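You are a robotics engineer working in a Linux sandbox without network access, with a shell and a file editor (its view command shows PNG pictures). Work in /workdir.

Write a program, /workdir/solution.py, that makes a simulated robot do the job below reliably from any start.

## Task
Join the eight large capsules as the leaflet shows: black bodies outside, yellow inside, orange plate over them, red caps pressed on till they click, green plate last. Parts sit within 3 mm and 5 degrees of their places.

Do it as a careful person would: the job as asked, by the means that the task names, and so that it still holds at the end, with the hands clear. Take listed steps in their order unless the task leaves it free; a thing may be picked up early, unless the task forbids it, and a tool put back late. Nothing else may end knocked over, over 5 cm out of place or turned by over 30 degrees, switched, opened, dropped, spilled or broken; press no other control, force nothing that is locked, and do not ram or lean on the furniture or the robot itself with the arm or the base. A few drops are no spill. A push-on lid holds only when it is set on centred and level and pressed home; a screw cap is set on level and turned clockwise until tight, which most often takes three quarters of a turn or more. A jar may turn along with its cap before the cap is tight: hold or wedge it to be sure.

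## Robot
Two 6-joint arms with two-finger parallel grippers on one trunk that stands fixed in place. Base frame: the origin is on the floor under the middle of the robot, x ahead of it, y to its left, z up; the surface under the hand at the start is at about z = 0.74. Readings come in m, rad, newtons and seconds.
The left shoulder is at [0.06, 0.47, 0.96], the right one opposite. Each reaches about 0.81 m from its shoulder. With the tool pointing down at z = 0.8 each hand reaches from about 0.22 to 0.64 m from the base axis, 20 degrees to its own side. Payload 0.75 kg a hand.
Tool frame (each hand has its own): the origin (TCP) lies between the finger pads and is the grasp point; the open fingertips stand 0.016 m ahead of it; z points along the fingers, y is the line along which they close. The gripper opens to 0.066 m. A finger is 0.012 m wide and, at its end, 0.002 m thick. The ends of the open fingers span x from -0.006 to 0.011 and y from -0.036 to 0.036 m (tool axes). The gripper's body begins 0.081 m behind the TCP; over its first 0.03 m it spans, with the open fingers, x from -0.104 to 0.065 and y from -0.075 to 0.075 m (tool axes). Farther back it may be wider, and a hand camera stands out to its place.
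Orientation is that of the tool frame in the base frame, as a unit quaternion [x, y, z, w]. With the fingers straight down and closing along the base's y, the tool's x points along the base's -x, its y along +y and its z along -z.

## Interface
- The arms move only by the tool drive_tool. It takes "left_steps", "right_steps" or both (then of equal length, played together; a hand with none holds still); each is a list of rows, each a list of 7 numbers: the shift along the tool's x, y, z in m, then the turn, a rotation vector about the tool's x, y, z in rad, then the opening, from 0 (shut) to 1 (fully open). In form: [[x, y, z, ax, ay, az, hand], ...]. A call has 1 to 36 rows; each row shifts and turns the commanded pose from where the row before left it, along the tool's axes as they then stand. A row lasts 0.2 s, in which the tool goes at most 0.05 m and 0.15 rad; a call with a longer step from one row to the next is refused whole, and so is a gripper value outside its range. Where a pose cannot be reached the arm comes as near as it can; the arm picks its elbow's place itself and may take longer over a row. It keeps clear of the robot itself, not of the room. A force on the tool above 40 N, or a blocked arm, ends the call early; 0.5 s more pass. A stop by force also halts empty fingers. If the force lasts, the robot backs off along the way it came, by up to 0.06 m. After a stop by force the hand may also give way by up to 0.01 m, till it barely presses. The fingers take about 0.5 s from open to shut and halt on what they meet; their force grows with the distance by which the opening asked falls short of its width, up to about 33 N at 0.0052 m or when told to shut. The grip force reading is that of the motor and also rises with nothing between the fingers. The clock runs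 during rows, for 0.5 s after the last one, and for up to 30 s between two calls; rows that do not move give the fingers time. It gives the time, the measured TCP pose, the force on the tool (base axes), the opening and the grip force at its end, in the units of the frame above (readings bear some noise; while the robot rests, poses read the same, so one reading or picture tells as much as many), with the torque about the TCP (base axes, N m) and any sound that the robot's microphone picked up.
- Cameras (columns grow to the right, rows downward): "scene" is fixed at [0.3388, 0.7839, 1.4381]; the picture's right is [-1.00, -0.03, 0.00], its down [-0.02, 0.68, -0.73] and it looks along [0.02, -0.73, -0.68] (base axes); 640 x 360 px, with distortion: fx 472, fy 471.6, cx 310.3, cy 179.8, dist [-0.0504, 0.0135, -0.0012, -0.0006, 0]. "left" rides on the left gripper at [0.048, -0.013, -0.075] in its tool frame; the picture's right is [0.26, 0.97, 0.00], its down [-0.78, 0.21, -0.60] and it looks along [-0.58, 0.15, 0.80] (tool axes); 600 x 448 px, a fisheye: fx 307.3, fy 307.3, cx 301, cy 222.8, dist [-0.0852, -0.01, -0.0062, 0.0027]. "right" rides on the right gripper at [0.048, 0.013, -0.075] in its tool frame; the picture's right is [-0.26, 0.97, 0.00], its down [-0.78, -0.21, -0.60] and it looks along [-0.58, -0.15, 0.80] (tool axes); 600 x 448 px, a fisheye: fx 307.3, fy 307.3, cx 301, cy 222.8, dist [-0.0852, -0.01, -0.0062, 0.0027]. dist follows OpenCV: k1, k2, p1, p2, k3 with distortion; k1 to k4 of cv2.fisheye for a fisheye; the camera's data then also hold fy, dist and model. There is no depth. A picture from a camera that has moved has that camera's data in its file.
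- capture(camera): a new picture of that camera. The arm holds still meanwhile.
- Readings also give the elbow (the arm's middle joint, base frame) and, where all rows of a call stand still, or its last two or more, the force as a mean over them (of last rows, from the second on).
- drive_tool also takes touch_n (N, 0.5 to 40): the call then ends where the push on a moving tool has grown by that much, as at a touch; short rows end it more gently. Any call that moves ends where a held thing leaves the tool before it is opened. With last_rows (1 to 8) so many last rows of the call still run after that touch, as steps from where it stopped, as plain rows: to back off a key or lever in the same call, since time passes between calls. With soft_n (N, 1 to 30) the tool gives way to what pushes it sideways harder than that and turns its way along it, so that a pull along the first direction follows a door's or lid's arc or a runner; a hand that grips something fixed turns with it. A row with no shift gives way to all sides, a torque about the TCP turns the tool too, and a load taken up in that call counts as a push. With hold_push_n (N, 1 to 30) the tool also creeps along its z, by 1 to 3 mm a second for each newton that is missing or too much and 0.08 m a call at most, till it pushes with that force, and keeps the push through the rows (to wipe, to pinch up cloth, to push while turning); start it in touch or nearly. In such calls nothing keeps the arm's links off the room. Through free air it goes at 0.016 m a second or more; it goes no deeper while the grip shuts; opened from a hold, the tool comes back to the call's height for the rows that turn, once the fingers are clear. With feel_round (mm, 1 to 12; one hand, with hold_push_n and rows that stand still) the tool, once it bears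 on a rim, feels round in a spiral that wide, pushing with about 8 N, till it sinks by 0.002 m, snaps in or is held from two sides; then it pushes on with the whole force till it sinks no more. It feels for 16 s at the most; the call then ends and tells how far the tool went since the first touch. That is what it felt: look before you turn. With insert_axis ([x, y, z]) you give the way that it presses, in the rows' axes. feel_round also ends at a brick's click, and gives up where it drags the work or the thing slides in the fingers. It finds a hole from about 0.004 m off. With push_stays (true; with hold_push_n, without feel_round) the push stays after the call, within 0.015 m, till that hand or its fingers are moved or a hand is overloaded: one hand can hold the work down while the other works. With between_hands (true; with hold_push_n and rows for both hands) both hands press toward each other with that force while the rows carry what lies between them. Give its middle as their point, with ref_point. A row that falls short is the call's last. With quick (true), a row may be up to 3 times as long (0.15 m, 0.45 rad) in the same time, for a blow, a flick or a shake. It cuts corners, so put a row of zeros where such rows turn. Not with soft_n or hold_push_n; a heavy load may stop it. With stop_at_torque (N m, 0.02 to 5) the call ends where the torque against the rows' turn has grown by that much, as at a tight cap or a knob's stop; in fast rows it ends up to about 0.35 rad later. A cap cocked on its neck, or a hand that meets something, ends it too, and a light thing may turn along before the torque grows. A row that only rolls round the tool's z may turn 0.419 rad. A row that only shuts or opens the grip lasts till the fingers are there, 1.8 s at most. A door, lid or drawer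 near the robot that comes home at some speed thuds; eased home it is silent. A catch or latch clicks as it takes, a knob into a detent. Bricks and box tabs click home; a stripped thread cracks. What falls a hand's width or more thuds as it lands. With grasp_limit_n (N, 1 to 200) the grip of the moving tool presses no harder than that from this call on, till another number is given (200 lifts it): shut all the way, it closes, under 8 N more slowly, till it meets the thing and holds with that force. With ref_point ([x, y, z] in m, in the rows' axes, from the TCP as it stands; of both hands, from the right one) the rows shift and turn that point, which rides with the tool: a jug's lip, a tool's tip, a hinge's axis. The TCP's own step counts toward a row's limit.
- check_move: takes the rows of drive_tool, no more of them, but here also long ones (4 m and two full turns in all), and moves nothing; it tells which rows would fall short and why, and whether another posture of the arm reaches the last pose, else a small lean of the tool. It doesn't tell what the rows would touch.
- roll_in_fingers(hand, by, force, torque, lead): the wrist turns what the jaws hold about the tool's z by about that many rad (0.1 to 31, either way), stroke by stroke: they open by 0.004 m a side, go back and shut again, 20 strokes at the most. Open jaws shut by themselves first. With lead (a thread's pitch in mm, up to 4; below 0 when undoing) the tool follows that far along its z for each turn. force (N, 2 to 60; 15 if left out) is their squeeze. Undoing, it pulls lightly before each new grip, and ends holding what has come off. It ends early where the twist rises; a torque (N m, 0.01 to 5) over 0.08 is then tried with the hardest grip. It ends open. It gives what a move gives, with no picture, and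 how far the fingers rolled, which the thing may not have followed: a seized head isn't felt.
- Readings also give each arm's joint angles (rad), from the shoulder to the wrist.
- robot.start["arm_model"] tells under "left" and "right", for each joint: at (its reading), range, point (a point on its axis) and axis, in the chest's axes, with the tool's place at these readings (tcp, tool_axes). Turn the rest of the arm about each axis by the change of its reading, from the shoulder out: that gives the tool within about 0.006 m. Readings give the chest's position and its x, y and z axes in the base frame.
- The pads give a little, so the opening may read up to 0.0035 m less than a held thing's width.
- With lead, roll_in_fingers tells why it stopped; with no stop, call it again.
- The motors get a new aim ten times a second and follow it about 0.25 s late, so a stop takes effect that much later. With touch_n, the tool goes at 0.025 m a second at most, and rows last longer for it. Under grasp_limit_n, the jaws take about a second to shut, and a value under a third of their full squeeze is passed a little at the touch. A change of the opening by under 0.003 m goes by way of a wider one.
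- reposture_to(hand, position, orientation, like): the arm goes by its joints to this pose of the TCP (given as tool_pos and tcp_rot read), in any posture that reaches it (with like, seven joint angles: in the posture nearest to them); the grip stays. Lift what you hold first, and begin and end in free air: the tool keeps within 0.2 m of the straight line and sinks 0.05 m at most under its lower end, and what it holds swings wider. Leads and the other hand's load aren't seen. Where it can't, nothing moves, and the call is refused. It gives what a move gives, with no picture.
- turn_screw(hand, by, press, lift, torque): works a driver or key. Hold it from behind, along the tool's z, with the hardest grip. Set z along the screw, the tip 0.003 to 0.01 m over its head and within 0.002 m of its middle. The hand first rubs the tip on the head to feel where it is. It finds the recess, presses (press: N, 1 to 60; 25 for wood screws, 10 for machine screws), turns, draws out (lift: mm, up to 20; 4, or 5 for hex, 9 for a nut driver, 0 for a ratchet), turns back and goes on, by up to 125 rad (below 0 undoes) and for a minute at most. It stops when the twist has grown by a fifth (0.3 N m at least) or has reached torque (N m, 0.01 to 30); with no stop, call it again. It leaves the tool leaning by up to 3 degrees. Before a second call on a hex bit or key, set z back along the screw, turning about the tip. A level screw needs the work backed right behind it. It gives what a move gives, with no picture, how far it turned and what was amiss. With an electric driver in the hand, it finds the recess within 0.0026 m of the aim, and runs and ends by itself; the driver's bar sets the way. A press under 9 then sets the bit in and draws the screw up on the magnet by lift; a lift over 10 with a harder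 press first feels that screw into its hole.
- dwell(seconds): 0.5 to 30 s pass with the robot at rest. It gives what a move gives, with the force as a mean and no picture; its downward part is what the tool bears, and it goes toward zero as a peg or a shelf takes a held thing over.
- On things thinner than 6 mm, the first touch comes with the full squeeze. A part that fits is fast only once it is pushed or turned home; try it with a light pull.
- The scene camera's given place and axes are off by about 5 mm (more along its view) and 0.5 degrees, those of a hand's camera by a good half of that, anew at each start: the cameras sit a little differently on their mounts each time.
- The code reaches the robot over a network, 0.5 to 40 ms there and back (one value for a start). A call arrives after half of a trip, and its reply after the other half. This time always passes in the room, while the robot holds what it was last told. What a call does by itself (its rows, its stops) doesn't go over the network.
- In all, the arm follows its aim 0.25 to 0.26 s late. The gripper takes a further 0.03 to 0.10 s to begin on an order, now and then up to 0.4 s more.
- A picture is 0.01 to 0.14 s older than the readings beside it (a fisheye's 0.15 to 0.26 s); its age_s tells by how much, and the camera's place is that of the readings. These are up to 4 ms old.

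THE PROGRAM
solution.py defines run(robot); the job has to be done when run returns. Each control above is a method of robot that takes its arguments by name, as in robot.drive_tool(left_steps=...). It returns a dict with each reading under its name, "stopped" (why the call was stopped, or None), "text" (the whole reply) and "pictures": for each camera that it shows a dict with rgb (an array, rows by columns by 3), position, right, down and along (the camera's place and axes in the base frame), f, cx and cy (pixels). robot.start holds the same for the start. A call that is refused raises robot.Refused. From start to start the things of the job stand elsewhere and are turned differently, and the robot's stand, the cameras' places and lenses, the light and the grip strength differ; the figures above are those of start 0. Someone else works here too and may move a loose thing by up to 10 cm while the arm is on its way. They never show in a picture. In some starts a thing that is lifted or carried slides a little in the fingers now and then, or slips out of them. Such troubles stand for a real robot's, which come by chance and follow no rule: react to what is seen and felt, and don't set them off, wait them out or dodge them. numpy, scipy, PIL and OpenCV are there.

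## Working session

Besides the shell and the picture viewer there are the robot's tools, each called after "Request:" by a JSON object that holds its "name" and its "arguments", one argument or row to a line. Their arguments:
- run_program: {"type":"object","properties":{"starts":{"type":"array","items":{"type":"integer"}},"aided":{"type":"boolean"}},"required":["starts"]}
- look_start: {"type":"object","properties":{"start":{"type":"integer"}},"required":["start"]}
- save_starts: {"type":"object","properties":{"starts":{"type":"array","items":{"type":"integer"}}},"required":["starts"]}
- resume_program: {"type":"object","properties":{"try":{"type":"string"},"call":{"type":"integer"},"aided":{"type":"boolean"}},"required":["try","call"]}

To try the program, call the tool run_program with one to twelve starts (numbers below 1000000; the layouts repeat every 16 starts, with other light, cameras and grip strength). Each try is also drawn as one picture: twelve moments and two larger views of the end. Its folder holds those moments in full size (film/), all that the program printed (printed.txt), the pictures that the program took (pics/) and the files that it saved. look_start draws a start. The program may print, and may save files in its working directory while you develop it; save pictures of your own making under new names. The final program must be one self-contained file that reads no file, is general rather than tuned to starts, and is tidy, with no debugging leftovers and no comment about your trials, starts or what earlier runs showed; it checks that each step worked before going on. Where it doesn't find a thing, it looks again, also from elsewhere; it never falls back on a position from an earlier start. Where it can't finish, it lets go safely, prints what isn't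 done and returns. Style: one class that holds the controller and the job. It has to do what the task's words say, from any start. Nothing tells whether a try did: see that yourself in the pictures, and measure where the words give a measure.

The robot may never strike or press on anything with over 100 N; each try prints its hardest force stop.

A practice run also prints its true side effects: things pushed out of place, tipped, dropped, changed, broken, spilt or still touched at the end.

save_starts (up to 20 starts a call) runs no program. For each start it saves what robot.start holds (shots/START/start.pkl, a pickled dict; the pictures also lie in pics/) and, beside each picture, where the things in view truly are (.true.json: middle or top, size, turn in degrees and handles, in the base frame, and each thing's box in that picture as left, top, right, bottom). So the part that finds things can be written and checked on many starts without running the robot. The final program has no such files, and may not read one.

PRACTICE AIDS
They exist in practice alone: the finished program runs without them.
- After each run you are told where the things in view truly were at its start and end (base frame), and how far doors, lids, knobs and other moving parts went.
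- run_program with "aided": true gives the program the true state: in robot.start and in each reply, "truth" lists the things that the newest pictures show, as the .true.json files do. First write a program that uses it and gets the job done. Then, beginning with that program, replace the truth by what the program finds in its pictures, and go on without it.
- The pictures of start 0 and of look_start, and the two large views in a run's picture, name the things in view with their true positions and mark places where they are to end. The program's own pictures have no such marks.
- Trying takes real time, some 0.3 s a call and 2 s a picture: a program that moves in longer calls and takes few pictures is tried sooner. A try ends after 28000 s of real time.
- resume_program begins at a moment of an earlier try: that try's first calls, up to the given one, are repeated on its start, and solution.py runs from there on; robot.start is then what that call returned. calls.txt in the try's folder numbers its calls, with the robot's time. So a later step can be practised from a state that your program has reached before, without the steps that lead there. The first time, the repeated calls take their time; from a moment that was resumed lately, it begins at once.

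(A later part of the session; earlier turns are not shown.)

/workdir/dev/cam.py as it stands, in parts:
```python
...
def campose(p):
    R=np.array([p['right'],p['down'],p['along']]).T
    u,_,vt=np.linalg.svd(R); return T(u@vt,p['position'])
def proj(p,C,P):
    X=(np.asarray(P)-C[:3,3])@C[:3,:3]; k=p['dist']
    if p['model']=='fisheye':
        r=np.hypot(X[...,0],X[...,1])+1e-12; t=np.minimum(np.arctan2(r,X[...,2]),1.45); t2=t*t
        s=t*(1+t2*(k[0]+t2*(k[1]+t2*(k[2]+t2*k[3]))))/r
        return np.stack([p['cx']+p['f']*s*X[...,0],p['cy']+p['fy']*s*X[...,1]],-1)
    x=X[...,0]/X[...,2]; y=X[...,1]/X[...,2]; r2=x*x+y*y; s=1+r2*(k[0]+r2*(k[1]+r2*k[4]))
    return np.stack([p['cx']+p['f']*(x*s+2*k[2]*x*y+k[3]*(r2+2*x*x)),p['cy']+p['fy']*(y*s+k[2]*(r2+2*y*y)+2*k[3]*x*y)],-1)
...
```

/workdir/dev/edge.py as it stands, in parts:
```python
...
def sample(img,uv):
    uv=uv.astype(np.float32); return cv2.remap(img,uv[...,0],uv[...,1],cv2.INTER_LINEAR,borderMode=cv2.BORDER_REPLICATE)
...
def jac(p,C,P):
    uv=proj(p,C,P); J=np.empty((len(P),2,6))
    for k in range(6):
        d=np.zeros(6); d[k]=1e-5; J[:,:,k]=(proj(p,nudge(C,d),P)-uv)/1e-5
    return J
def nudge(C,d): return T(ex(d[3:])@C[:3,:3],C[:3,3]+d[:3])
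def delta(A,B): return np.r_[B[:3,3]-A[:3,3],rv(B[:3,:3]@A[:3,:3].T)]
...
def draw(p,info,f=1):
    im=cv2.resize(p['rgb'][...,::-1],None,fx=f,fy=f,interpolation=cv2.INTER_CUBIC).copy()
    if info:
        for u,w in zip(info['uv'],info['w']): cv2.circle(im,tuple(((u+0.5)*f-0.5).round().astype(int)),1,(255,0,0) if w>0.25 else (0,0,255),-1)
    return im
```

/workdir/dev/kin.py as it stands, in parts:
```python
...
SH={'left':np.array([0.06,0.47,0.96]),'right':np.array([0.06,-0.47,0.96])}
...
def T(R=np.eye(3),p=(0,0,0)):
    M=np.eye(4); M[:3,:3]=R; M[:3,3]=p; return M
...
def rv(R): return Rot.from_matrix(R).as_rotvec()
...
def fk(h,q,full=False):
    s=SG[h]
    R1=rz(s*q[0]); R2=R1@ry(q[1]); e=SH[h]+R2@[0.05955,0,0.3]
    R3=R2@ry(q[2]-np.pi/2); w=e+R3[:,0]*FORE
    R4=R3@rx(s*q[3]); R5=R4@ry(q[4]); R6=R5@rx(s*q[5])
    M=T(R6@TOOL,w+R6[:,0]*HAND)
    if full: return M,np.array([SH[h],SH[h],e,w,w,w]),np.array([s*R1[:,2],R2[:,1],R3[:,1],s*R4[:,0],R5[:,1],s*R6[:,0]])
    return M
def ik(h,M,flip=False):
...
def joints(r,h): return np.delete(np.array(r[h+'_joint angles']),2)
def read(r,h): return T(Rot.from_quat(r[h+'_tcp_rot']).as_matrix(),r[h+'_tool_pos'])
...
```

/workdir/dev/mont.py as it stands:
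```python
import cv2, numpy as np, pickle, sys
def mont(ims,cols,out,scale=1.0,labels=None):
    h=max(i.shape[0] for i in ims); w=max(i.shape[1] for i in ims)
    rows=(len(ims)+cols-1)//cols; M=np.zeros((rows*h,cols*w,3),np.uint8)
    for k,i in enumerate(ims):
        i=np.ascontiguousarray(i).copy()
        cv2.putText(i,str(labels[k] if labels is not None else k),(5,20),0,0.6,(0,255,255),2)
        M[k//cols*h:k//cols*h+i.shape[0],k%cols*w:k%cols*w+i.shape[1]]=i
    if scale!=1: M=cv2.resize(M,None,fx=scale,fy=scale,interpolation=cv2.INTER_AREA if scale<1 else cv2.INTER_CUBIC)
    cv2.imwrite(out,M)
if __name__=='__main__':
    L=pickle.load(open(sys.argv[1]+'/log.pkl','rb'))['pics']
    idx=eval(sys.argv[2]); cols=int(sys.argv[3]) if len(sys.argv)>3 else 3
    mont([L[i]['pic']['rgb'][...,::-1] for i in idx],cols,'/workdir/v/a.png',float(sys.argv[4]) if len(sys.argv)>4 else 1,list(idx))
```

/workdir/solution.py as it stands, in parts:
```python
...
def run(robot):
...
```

View /workdir/v/a.png

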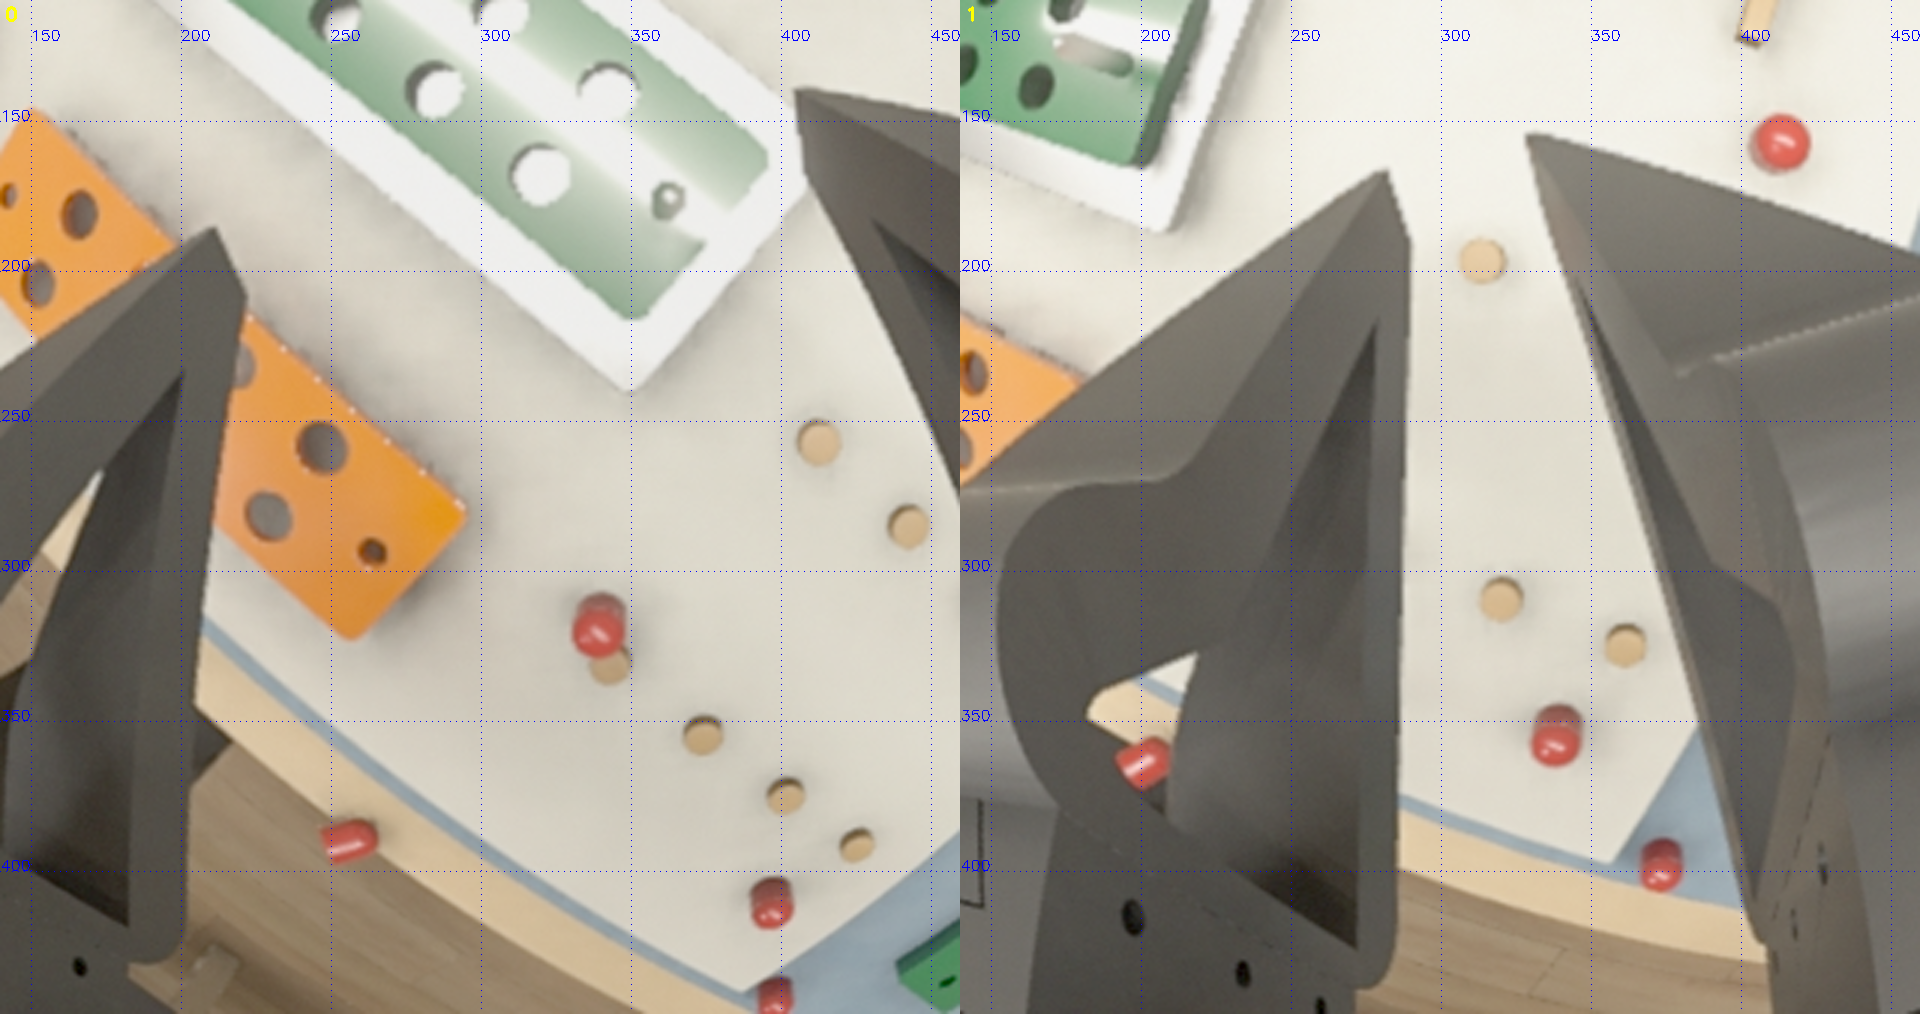

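```bash
cd /workdir/dev; cat > calib3.py <<'EOF'
from edge import *; import pickle,glob
from mont import mont
np.set_printoptions(suppress=True,linewidth=200,precision=2)
F0=dict(xa=0.006,t=0.002,xb=-0.006,zb=0.016,yb=0,xc=-0.022,yc=0.0,xd=0.018,yd=0.018,za=0.016)
def fingers(f,gap):
    P=[];Tn=[];In=[]
    for s in (-1,1):
        m=np.array([1,s,1]); o=np.array([0,s*gap/2,0])
        A=np.array([f['xa'],0,f['za']]); A2=A+[0,f['t'],0]; B=np.array([f['xb'],f['yb'],f['zb']]); Cc=np.array([f['xc'],f['yc'],-0.04]); D=np.array([f['xd'],f['yd'],-0.015])
        mid=np.array([0,0.005,-0.005])
        for a,b,n,lo,hi in ((A2,D,14,0.08,1),(A,B,7,0.15,0.85),(B,Cc,16,0.06,1)):
            for u in np.linspace(lo,hi,n): P.append((a+(b-a)*u)*m+o); Tn.append((b-a)*m); In.append(mid*m+o)
    return np.array(P),np.array(Tn),np.array(In)
def meas(p,C,f,gap,sc):
    P,Tn,In=fingers(f,gap); uv=proj(p,C,P); dt=proj(p,C,P+1e-3*Tn)-uv; N=np.c_[dt[:,1],-dt[:,0]]; N/=np.linalg.norm(N,axis=1)[:,None]; N*=np.sign((N*(uv-proj(p,C,In))).sum(1))[:,None]
    reach=int(2.5*sc+2); s=np.arange(-reach-1,reach+2); I=sample(p['grey'],uv[:,None]+s[None,:,None]*N[:,None]); g=I[:,2:]-I[:,:-2]
    j=np.clip((g*(I[:,:-2]<110)/(1+(s[1:-1]/(2*sc))**2)).argmax(1),1,g.shape[1]-2); a=np.arange(len(j))
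    o=s[1:-1][j]+np.clip(0.5*(g[a,j-1]-g[a,j+1])/np.minimum(g[a,j-1]-2*g[a,j]+g[a,j+1],-1e-6),-1,1)
    w=np.clip(g[a,j]/30,0,1)/(1+(o/sc)**2)
    return P,uv,N,o,w
cams=[]
for d in sorted(glob.glob('../runs/005_start*')):
    L=pickle.load(open(d+'/log.pkl','rb'))['pics']
    for h in SH:
        ls=[l for l in L if l['cam']==h]; M=inv(read(ls[0]['r'],h))@campose(ls[0]['pic'])
        ls=[l for l in ls if l['r'][h+'_finger_gap']>0.025][:6]
        for l in ls: l['pic']['grey']=cv2.GaussianBlur(l['pic']['rgb'].astype(np.float32).mean(2),(0,0),0.8); l['gap']=0.066 if l['r'][h+'_finger_gap']>0.05 else 0.033
        cams.append(dict(M0=M,M=M.copy(),ls=ls,h=h,d=d))
f=dict(F0); free=[k for k in f if k not in ()]; W0=np.diag(1/np.array([0.0025]*3+[0.005]*3)**2)
for sc in (10,10,7,5,3,3,2,1.5,1,1,0.7,0.7):
    Hs=np.eye(len(free))/0.01**2; bs=np.zeros(len(free)); st=[]; tot=[]
    for c in cams:
        Js=[];Bs=[];os_=[];ws=[]
        for l in c['ls']:
            P,uv,N,o,w=meas(l['pic'],c['M'],f,l['gap'],sc); J=np.einsum('ni,nik->nk',N,jac(l['pic'],c['M'],P)); l['info']=dict(uv=uv,w=w)
            Bs.append(np.array([-(J[:,:3]*(fingers({**f,k:f[k]+1e-5},l['gap'])[0]-P)/1e-5).sum(1) for k in free]).T); Js.append(J); os_.append(o); ws.append(w)
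        J,B,o,w=np.vstack(Js),np.vstack(Bs),np.hstack(os_),np.hstack(ws)/3; tot.append(np.median(np.abs(o)))
        Hc=(J*w[:,None]).T@J+W0; X=(J*w[:,None]).T@B; bc=J.T@(w*o)-W0@delta(c['M0'],c['M'])
        Hs+=(B*w[:,None]).T@B-X.T@np.linalg.solve(Hc,X); bs+=B.T@(w*o)-X.T@np.linalg.solve(Hc,bc); st.append((Hc,X,bc))
    d=np.linalg.solve(Hs,bs)
    for k,x in zip(free,d): f[k]+=x
    for c,(Hc,X,bc) in zip(cams,st): c['M']=nudge(c['M'],np.linalg.solve(Hc,bc-X@d))
print(np.array(tot)); print({k:round(float(v)*1e3,2) for k,v in f.items()})
for c in cams: d=delta(c['M0'],c['M']); print(c['d'][-7:],c['h'],c['M'][:3,3]*1e3,d[:3]*1e3,np.degrees(d[3:]))
mont([draw(c['ls'][k]['pic'],c['ls'][k]['info']) for c in cams[:3] for k in (0,1)],3,'../v/a.png')
EOF
python3 calib3.py
```

```text
[0.08 0.08 0.09 0.09 0.1  0.08 0.1  0.14 0.07 0.1  0.08 0.07 0.08 0.1  0.09 0.14 0.14 0.08]
{'xa': 8.48, 't': 2.36, 'xb': -1.21, 'zb': 15.14, 'yb': -0.02, 'xc': -21.1, 'yc': 5.49, 'xd': 14.64, 'yd': 15.09, 'za': 15.12}
_start1 left [ 49.33 -11.32 -76.78] [ 0.34  0.29 -2.83] [0.03 0.04 0.12]
_start1 right [ 45.76  11.63 -73.49] [-2.4  -0.94  1.58] [-0.01 -0.04 -0.17]
start11 left [ 48.31 -11.03 -74.22] [-0.5   0.68 -0.01] [-0.12  0.04  0.06]
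start11 right [ 50.02  14.7  -75.31] [ 1.54  1.78 -1.09] [0.15 0.09 0.11]
start12 left [ 46.72 -14.05 -71.03] [-2.23 -2.05  2.83] [-0.08 -0.09  0.14]
start12 right [ 50.57  15.1  -68.36] [2.06 2.26 6.25] [ 0.05 -0.03 -0.06]
start13 left [ 47.94 -13.93 -77.58] [ 0.79 -1.52 -2.4 ] [-0.25 -0.09 -0.05]
start13 right [ 44.74  12.15 -73.51] [-3.83 -0.75  0.78] [-0.16 -0.13 -0.15]
start14 left [ 47.06 -10.89 -69.62] [0.15 1.58 5.54] [ 0.06  0.03 -0.  ]
start14 right [ 48.83   9.77 -73.64] [ 1.22 -3.24  1.34] [0.15 0.   0.24]
_start3 left [ 49.61 -16.11 -80.17] [ 0.87 -4.13 -6.13] [-0.04 -0.01 -0.02]
_start3 right [ 47.12  11.56 -77.97] [-1.21 -1.53 -3.39] [ 0.09 -0.06 -0.11]
_start5 left [ 50.62 -11.57 -70.19] [3.79 1.22 4.8 ] [-0.    0.11  0.3 ]
_start5 right [ 45.93  15.11 -75.17] [-1.86  2.15 -0.16] [-0.04 -0.03  0.1 ]
_start6 left [ 52.55 -10.66 -79.31] [ 4.1   3.28 -4.83] [-0.11  0.02 -0.16]
_start6 right [ 45.16  14.31 -72.31] [-3.45  2.16  2.18] [0.13 0.12 0.02]
_start7 left [ 48.63 -10.66 -77.18] [-0.24  3.27 -2.96] [-0.29  0.    0.01]
_start7 right [ 49.49  13.7  -76.07] [ 0.88  1.16 -1.51] [ 0.19  0.01 -0.13]
```

```bash
cd /workdir/dev
cat > calib4.py <<'EOF'
from kin import *; import pickle,glob
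np.set_printoptions(suppress=True,linewidth=200,precision=2)
def J6(h,q):
    M,pts,ax=fk(h,q,True); return np.array([np.r_[np.cross(a,M[:3,3]-p),a] for p,a in zip(pts,ax)]).T
def grav(h,q):
    M,pts,ax=fk(h,q,True)
    e,w=pts[2],pts[3]
    masses=[(1,0.8,(pts[0]+e)/2),(2,0.85,(e+w)/2),(5,0.8,(M@[-0.01,0,-0.1,1])[:3])]
    return np.array([sum(np.cross(c-pts[j],[0,0,-9.81*m])@ax[j] for k,m,c in masses if k>=j) for j in range(6)])
def bestq(h,r):
    q=joints(r,h); M=read(r,h); F=fk(h,q); J=J6(h,q); w=np.array([1/1e-4]*3+[1/1e-3]*3)
    e=np.r_[M[:3,3]-F[:3,3],rv(M[:3,:3]@F[:3,:3].T)]
    A=J*w[:,None]; return q+np.linalg.solve(A.T@A+np.eye(6)/6e-4**2,A.T@(e*w))
import matplotlib
EOF
sed -i '$d' calib4.py; cat >> calib4.py <<'EOF'
if __name__=='__main__':
  for d in ['../runs/003_start0']+sorted(glob.glob('../runs/005_start*'))[:5]:
    L=pickle.load(open(d+'/log.pkl','rb'))['log']
    for h in SH:
        E=[];Tq=[];G=[];DQ=[];prev=None
        for hh,C,r in L:
            if hh!=h: continue
            q=bestq(h,r); qc=ik(h,C)
            if qc is None: continue
            if prev is not None:
                E.append(qc-q); Tq.append(J6(h,q).T@np.r_[r[h+'_wrist_force'],r[h+'_moment']]); G.append(grav(h,q)); DQ.append(q-prev)
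            prev=q
        if len(E)<10: continue
        E,Tq,G,DQ=map(np.array,(E,Tq,G,DQ)); out=[]
        for j in range(6):
            A=np.c_[E[:,j],G[:,j]+1e-9,np.ones(len(E))]; x=np.linalg.lstsq(A,Tq[:,j],rcond=None)[0]
            m=np.abs(DQ[:,j])>0.015; s=np.sign(DQ[m,j]); B=np.c_[s,s*np.abs(G[m,j]),G[m,j]]; y=np.linalg.solve(B.T@B+np.diag([0,0.02,0.02]),B.T@E[m,j])*1e3
            out.append('j%d kp%6.1f(%.2f) fr %4.1f+%4.1fG sag %4.1f (%.1f)'%(j+1,-x[0],(Tq[:,j]-A@x).std(),*y,(E[m,j]*1e3-B@y).std()))
        print(d[-8:],h[0],' | '.join(out[:3])); print('          ',' | '.join(out[3:]))
  print(np.abs(G).mean(0))
EOF
python3 calib4.py
```

```text
3_start0 l j1 kp  27.3(0.28) fr -0.9+ 0.0G sag  0.0 (3.6) | j2 kp   7.2(0.86) fr 10.2+ 0.7G sag -1.6 (5.1) | j3 kp 160.6(1.29) fr 109.2+-27.3G sag  0.9 (7.8)
           j4 kp  -8.0(0.11) fr -10.7+-0.0G sag  0.0 (0.0) | j5 kp-180.5(1.16) fr  5.9+-10.9G sag -23.2 (3.8) | j6 kp   9.7(0.03) fr  5.2+-0.1G sag  1.7 (3.4)
5_start1 l j1 kp  38.7(0.88) fr -1.9+ 0.0G sag  0.0 (2.4) | j2 kp  -9.0(1.00) fr  4.3+ 1.4G sag -2.3 (5.1) | j3 kp 105.0(1.69) fr 158.0+-43.8G sag  2.3 (11.1)
           j4 kp   8.0(0.20) fr  5.9+-20.1G sag 25.4 (7.5) | j5 kp-184.4(1.71) fr  2.4+ 7.1G sag  5.3 (6.8) | j6 kp   8.2(0.05) fr  4.1+-0.6G sag  2.0 (4.8)
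5_start1 r j1 kp   3.1(0.44) fr -0.2+ 0.0G sag  0.0 (6.5) | j2 kp   5.5(0.96) fr 26.2+-1.0G sag -1.3 (8.4) | j3 kp  41.2(1.29) fr -86.0+29.0G sag  1.9 (17.1)
           j4 kp  -0.4(0.15) fr  0.1+32.9G sag 79.0 (16.4) | j5 kp -24.3(1.20) fr  7.8+-13.2G sag 15.7 (5.7) | j6 kp   1.5(0.05) fr  9.9+-2.1G sag  1.8 (15.8)
_start11 l j1 kp  66.8(1.12) fr -2.2+ 0.0G sag  0.0 (5.3) | j2 kp   1.4(0.97) fr 15.5+-0.8G sag -2.1 (6.6) | j3 kp -61.5(1.89) fr 108.0+-33.2G sag  5.9 (12.6)
           j4 kp  11.2(0.16) fr 13.9+-43.3G sag 11.4 (6.5) | j5 kp 185.1(1.17) fr 11.3+-23.9G sag 15.4 (10.9) | j6 kp  -0.8(0.04) fr -3.1+-1.3G sag  1.4 (8.4)
_start11 r j1 kp  -0.6(0.59) fr -0.6+ 0.0G sag  0.0 (6.9) | j2 kp  28.6(0.94) fr  8.9+ 0.4G sag -1.3 (5.2) | j3 kp  23.2(1.97) fr  6.0+ 0.4G sag  1.0 (10.9)
           j4 kp  -0.3(0.16) fr -4.7+20.6G sag -41.4 (8.1) | j5 kp 106.2(1.48) fr  3.9+-6.2G sag  2.4 (6.5) | j6 kp   5.5(0.06) fr  4.3+-1.8G sag  4.8 (8.0)
_start12 l j1 kp  -0.8(0.64) fr  2.2+ 0.0G sag  0.0 (3.6) | j2 kp  21.6(0.86) fr 12.1+-0.1G sag -1.7 (4.5) | j3 kp  18.0(1.67) fr 33.2+-9.4G sag  4.1 (12.0)
           j4 kp  10.0(0.16) fr -1.8+18.4G sag  0.0 (7.4) | j5 kp  55.0(1.46) fr  5.3+-5.0G sag  0.9 (8.5) | j6 kp   6.3(0.05) fr  2.7+-1.3G sag  2.7 (5.8)
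_start12 r j1 kp  30.2(0.92) fr -1.1+ 0.0G sag  0.0 (7.2) | j2 kp   8.9(1.17) fr 17.8+-0.4G sag -1.3 (3.4) | j3 kp  70.7(2.02) fr 129.2+-35.7G sag  1.5 (6.6)
           j4 kp   3.3(0.18) fr 14.0+-41.3G sag 35.9 (8.6) | j5 kp -24.6(2.08) fr  3.8+-2.3G sag  7.5 (3.6) | j6 kp   2.8(0.06) fr  5.0+-2.0G sag  2.6 (9.9)
_start13 l j1 kp  13.5(0.31) fr  1.0+ 0.0G sag  0.0 (4.6) | j2 kp  31.3(0.82) fr 18.2+-0.6G sag -1.1 (2.9) | j3 kp  90.9(1.37) fr 16.8+-3.0G sag  0.3 (6.7)
           j4 kp  -1.1(0.16) fr  1.4+22.1G sag 65.8 (12.1) | j5 kp  30.6(1.02) fr  5.4+-8.4G sag -6.9 (4.0) | j6 kp   4.4(0.04) fr  5.4+-1.0G sag -0.0 (10.0)
_start13 r j1 kp  49.1(0.49) fr  0.7+ 0.0G sag  0.0 (4.2) | j2 kp  27.2(0.83) fr  6.6+ 0.8G sag -1.5 (2.9) | j3 kp  97.4(1.38) fr  7.6+-0.0G sag  1.2 (7.3)
           j4 kp   5.3(0.15) fr -1.5+26.1G sag -1.2 (3.9) | j5 kp -20.7(1.38) fr  3.7+ 0.7G sag  4.7 (4.0) | j6 kp   3.8(0.05) fr  2.4+-0.7G sag  2.1 (4.7)
_start14 l j1 kp   3.7(0.23) fr  0.2+ 0.0G sag  0.0 (5.3) | j2 kp  22.4(0.66) fr 10.4+ 0.6G sag -1.1 (2.8) | j3 kp 143.0(1.13) fr -16.7+ 6.9G sag -0.2 (6.1)
           j4 kp   5.4(0.09) fr -0.3+ 5.7G sag -30.7 (11.0) | j5 kp -78.8(0.93) fr  4.7+-6.4G sag -5.7 (2.1) | j6 kp   0.2(0.07) fr  7.2+ 0.5G sag  0.7 (10.8)
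_start14 r j1 kp  35.0(0.30) fr  0.8+ 0.0G sag  0.0 (3.4) | j2 kp  31.6(0.81) fr 11.3+ 0.3G sag -1.2 (2.1) | j3 kp  57.6(1.28) fr 13.5+-1.8G sag -0.4 (7.4)
           j4 kp   1.7(0.16) fr  7.9+ 6.7G sag 37.5 (10.7) | j5 kp  15.5(0.83) fr  1.7+ 1.1G sag -0.0 (2.8) | j6 kp   2.2(0.03) fr  3.7+-1.0G sag  1.6 (7.7)
[0.   6.98 3.41 0.1  0.24 0.  ]
```

```bash
cd /workdir/dev; cat > calib5.py <<'EOF'
from calib4 import *
L=pickle.load(open('../runs/003_start0/log.pkl','rb'))['log']; h='left'
E=[];Tq=[];Tw=[];Mo=[]
for hh,C,r in L[6:]:
    q=bestq(h,r); qc=ik(h,C); M,pts,ax=fk(h,q,True); F=np.array(r.get(h+'_mean force',r[h+'_wrist_force']))
    E.append(qc-q); Tq.append([np.cross(M[:3,3]-p,F)@a for p,a in zip(pts,ax)]); Tw.append([np.cross(pts[3]-p,F)@a for p,a in zip(pts,ax)]); Mo.append(ax@r[h+'_moment'])
E,Tq,Tw,Mo=map(np.array,(E,Tq,Tw,Mo))
for name,Y in (('tcp',Tq),('wrist',Tw),('mom',Mo)):
    A=np.c_[E,np.ones(len(E))]; x=np.linalg.lstsq(A,Y,rcond=None)[0]; print(name); print(np.c_[x.T,(Y-A@x).std(0),Y.std(0)])
print((E[:24]*1e3).round(1))
EOF
python3 calib5.py
```

```text
tcp
[[  -0.71   -3.72    2.06  -15.22    8.61  -41.09    0.05    0.25    0.31]
 [  36.36  -50.92 -132.98 -114.6  -128.24  -77.81    0.74    0.41    0.94]
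 [  57.19   61.58 -207.02 -355.83 -229.85 -196.16    4.22    1.05    2.2 ]
 [   0.99   -0.63   -2.35   -9.63   -0.76  -15.99    0.07    0.08    0.1 ]
 [  32.53   66.12 -105.61 -235.93 -126.32 -122.2     3.04    0.67    1.45]
 [   0.      0.      0.     -0.     -0.     -0.      0.      0.      0.  ]]
wrist
[[   0.81   -1.47   -0.91  -21.07    4.08  -41.95    0.13    0.24    0.28]
 [   3.86 -116.99  -27.38  121.37   -1.99   44.63   -2.3     0.39    1.27]
 [  24.69   -4.49 -101.42 -119.86 -103.59  -73.72    1.17    0.4     0.82]
 [   0.      0.      0.      0.      0.      0.      0.      0.      0.  ]
 [   0.      0.      0.      0.      0.      0.      0.      0.      0.  ]
 [   0.      0.      0.      0.      0.      0.      0.      0.      0.  ]]
mom
[[ -1.7   -0.26  -0.2    0.33   0.98  11.53   0.05   0.03   0.05]
 [  0.97   0.6    4.36  -3.27  -2.84   0.02   0.03   0.05   0.07]
 [  0.97   0.6    4.36  -3.27  -2.84   0.02   0.03   0.05   0.07]
 [ -0.1    0.21   0.39 -12.3   -0.44  -3.71   0.16   0.02   0.03]
 [  1.02   0.61   4.36  -3.08  -2.88  -0.33   0.02   0.05   0.07]
 [  1.56   0.25   0.13  -2.58  -0.87 -11.29  -0.01   0.03   0.05]]
[[ -5.7  -6.2  -0.1  13.3  -2.9 -12.6]
 [ -7.9  -3.9  -2.6  14.5  -0.7 -13. ]
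 [ -6.3  -1.8  -4.3  14.7  -1.6 -11.5]
 [ -6.2   0.1  -2.9  15.4  -4.4 -11.1]
 [ -5.    0.5  -4.   16.2  -2.4  -9.8]
 [ -2.   -5.3   7.1  15.4  -5.8  -6.3]
 [  0.7  -9.8   9.6  14.8  -4.8  -2.5]
 [  3.8 -13.8  15.1  14.   -7.7   1. ]
 [  4.8 -18.1  10.4  13.2  -6.4   0.3]
 [  4.6 -22.   12.5  12.7  -9.   -0.8]
 [  4.  -24.1  15.9  13.5 -10.4  -0.6]
 [  3.7 -23.1  12.4  12.6 -10.5  -0.9]
 [  2.9 -25.2  12.4  13.3  -9.4  -0.3]
 [ -0.4 -20.6   4.6  14.1  -6.3  -4. ]
 [ -3.  -15.8  -1.9  15.7  -8.9  -7.4]
 [ -6.  -10.9  -5.1  16.3  -7.2 -11. ]
 [ -5.3  -7.   -2.3  16.7  -7.8 -10.2]
 [ -6.  -12.2   7.   17.3  -9.5 -11. ]
 [ -5.5 -17.1  15.   15.7 -10.2 -10.5]
 [ -8.3 -22.1  12.7  17.   -7.3 -12.8]
 [ -5.6 -22.9  12.   17.3  -9.7 -10.8]
 [ -3.2 -17.6   3.2  16.7  -7.7  -8. ]
 [ -0.4 -12.9  -2.9  16.   -8.2  -5.1]
 [  2.   -7.5  -7.   15.5  -6.4  -2.8]]
```

```bash
cd /workdir; ls; ls dev; wc -l dev/*.py
```

```text
dev
pics
runs
shots
solution.py
start0
v
__pycache__
calib1.pkl
calib1.py
calib2.py
calib3.py
calib4.py
calib5.py
cam.py
drv.py
edge.py
kin.py
mont.py
   27 dev/calib1.py
   23 dev/calib2.py
   45 dev/calib3.py
   33 dev/calib4.py
   10 dev/calib5.py
   25 dev/cam.py
   38 dev/drv.py
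  120 dev/edge.py
   47 dev/kin.py
   14 dev/mont.py
  382 total
```

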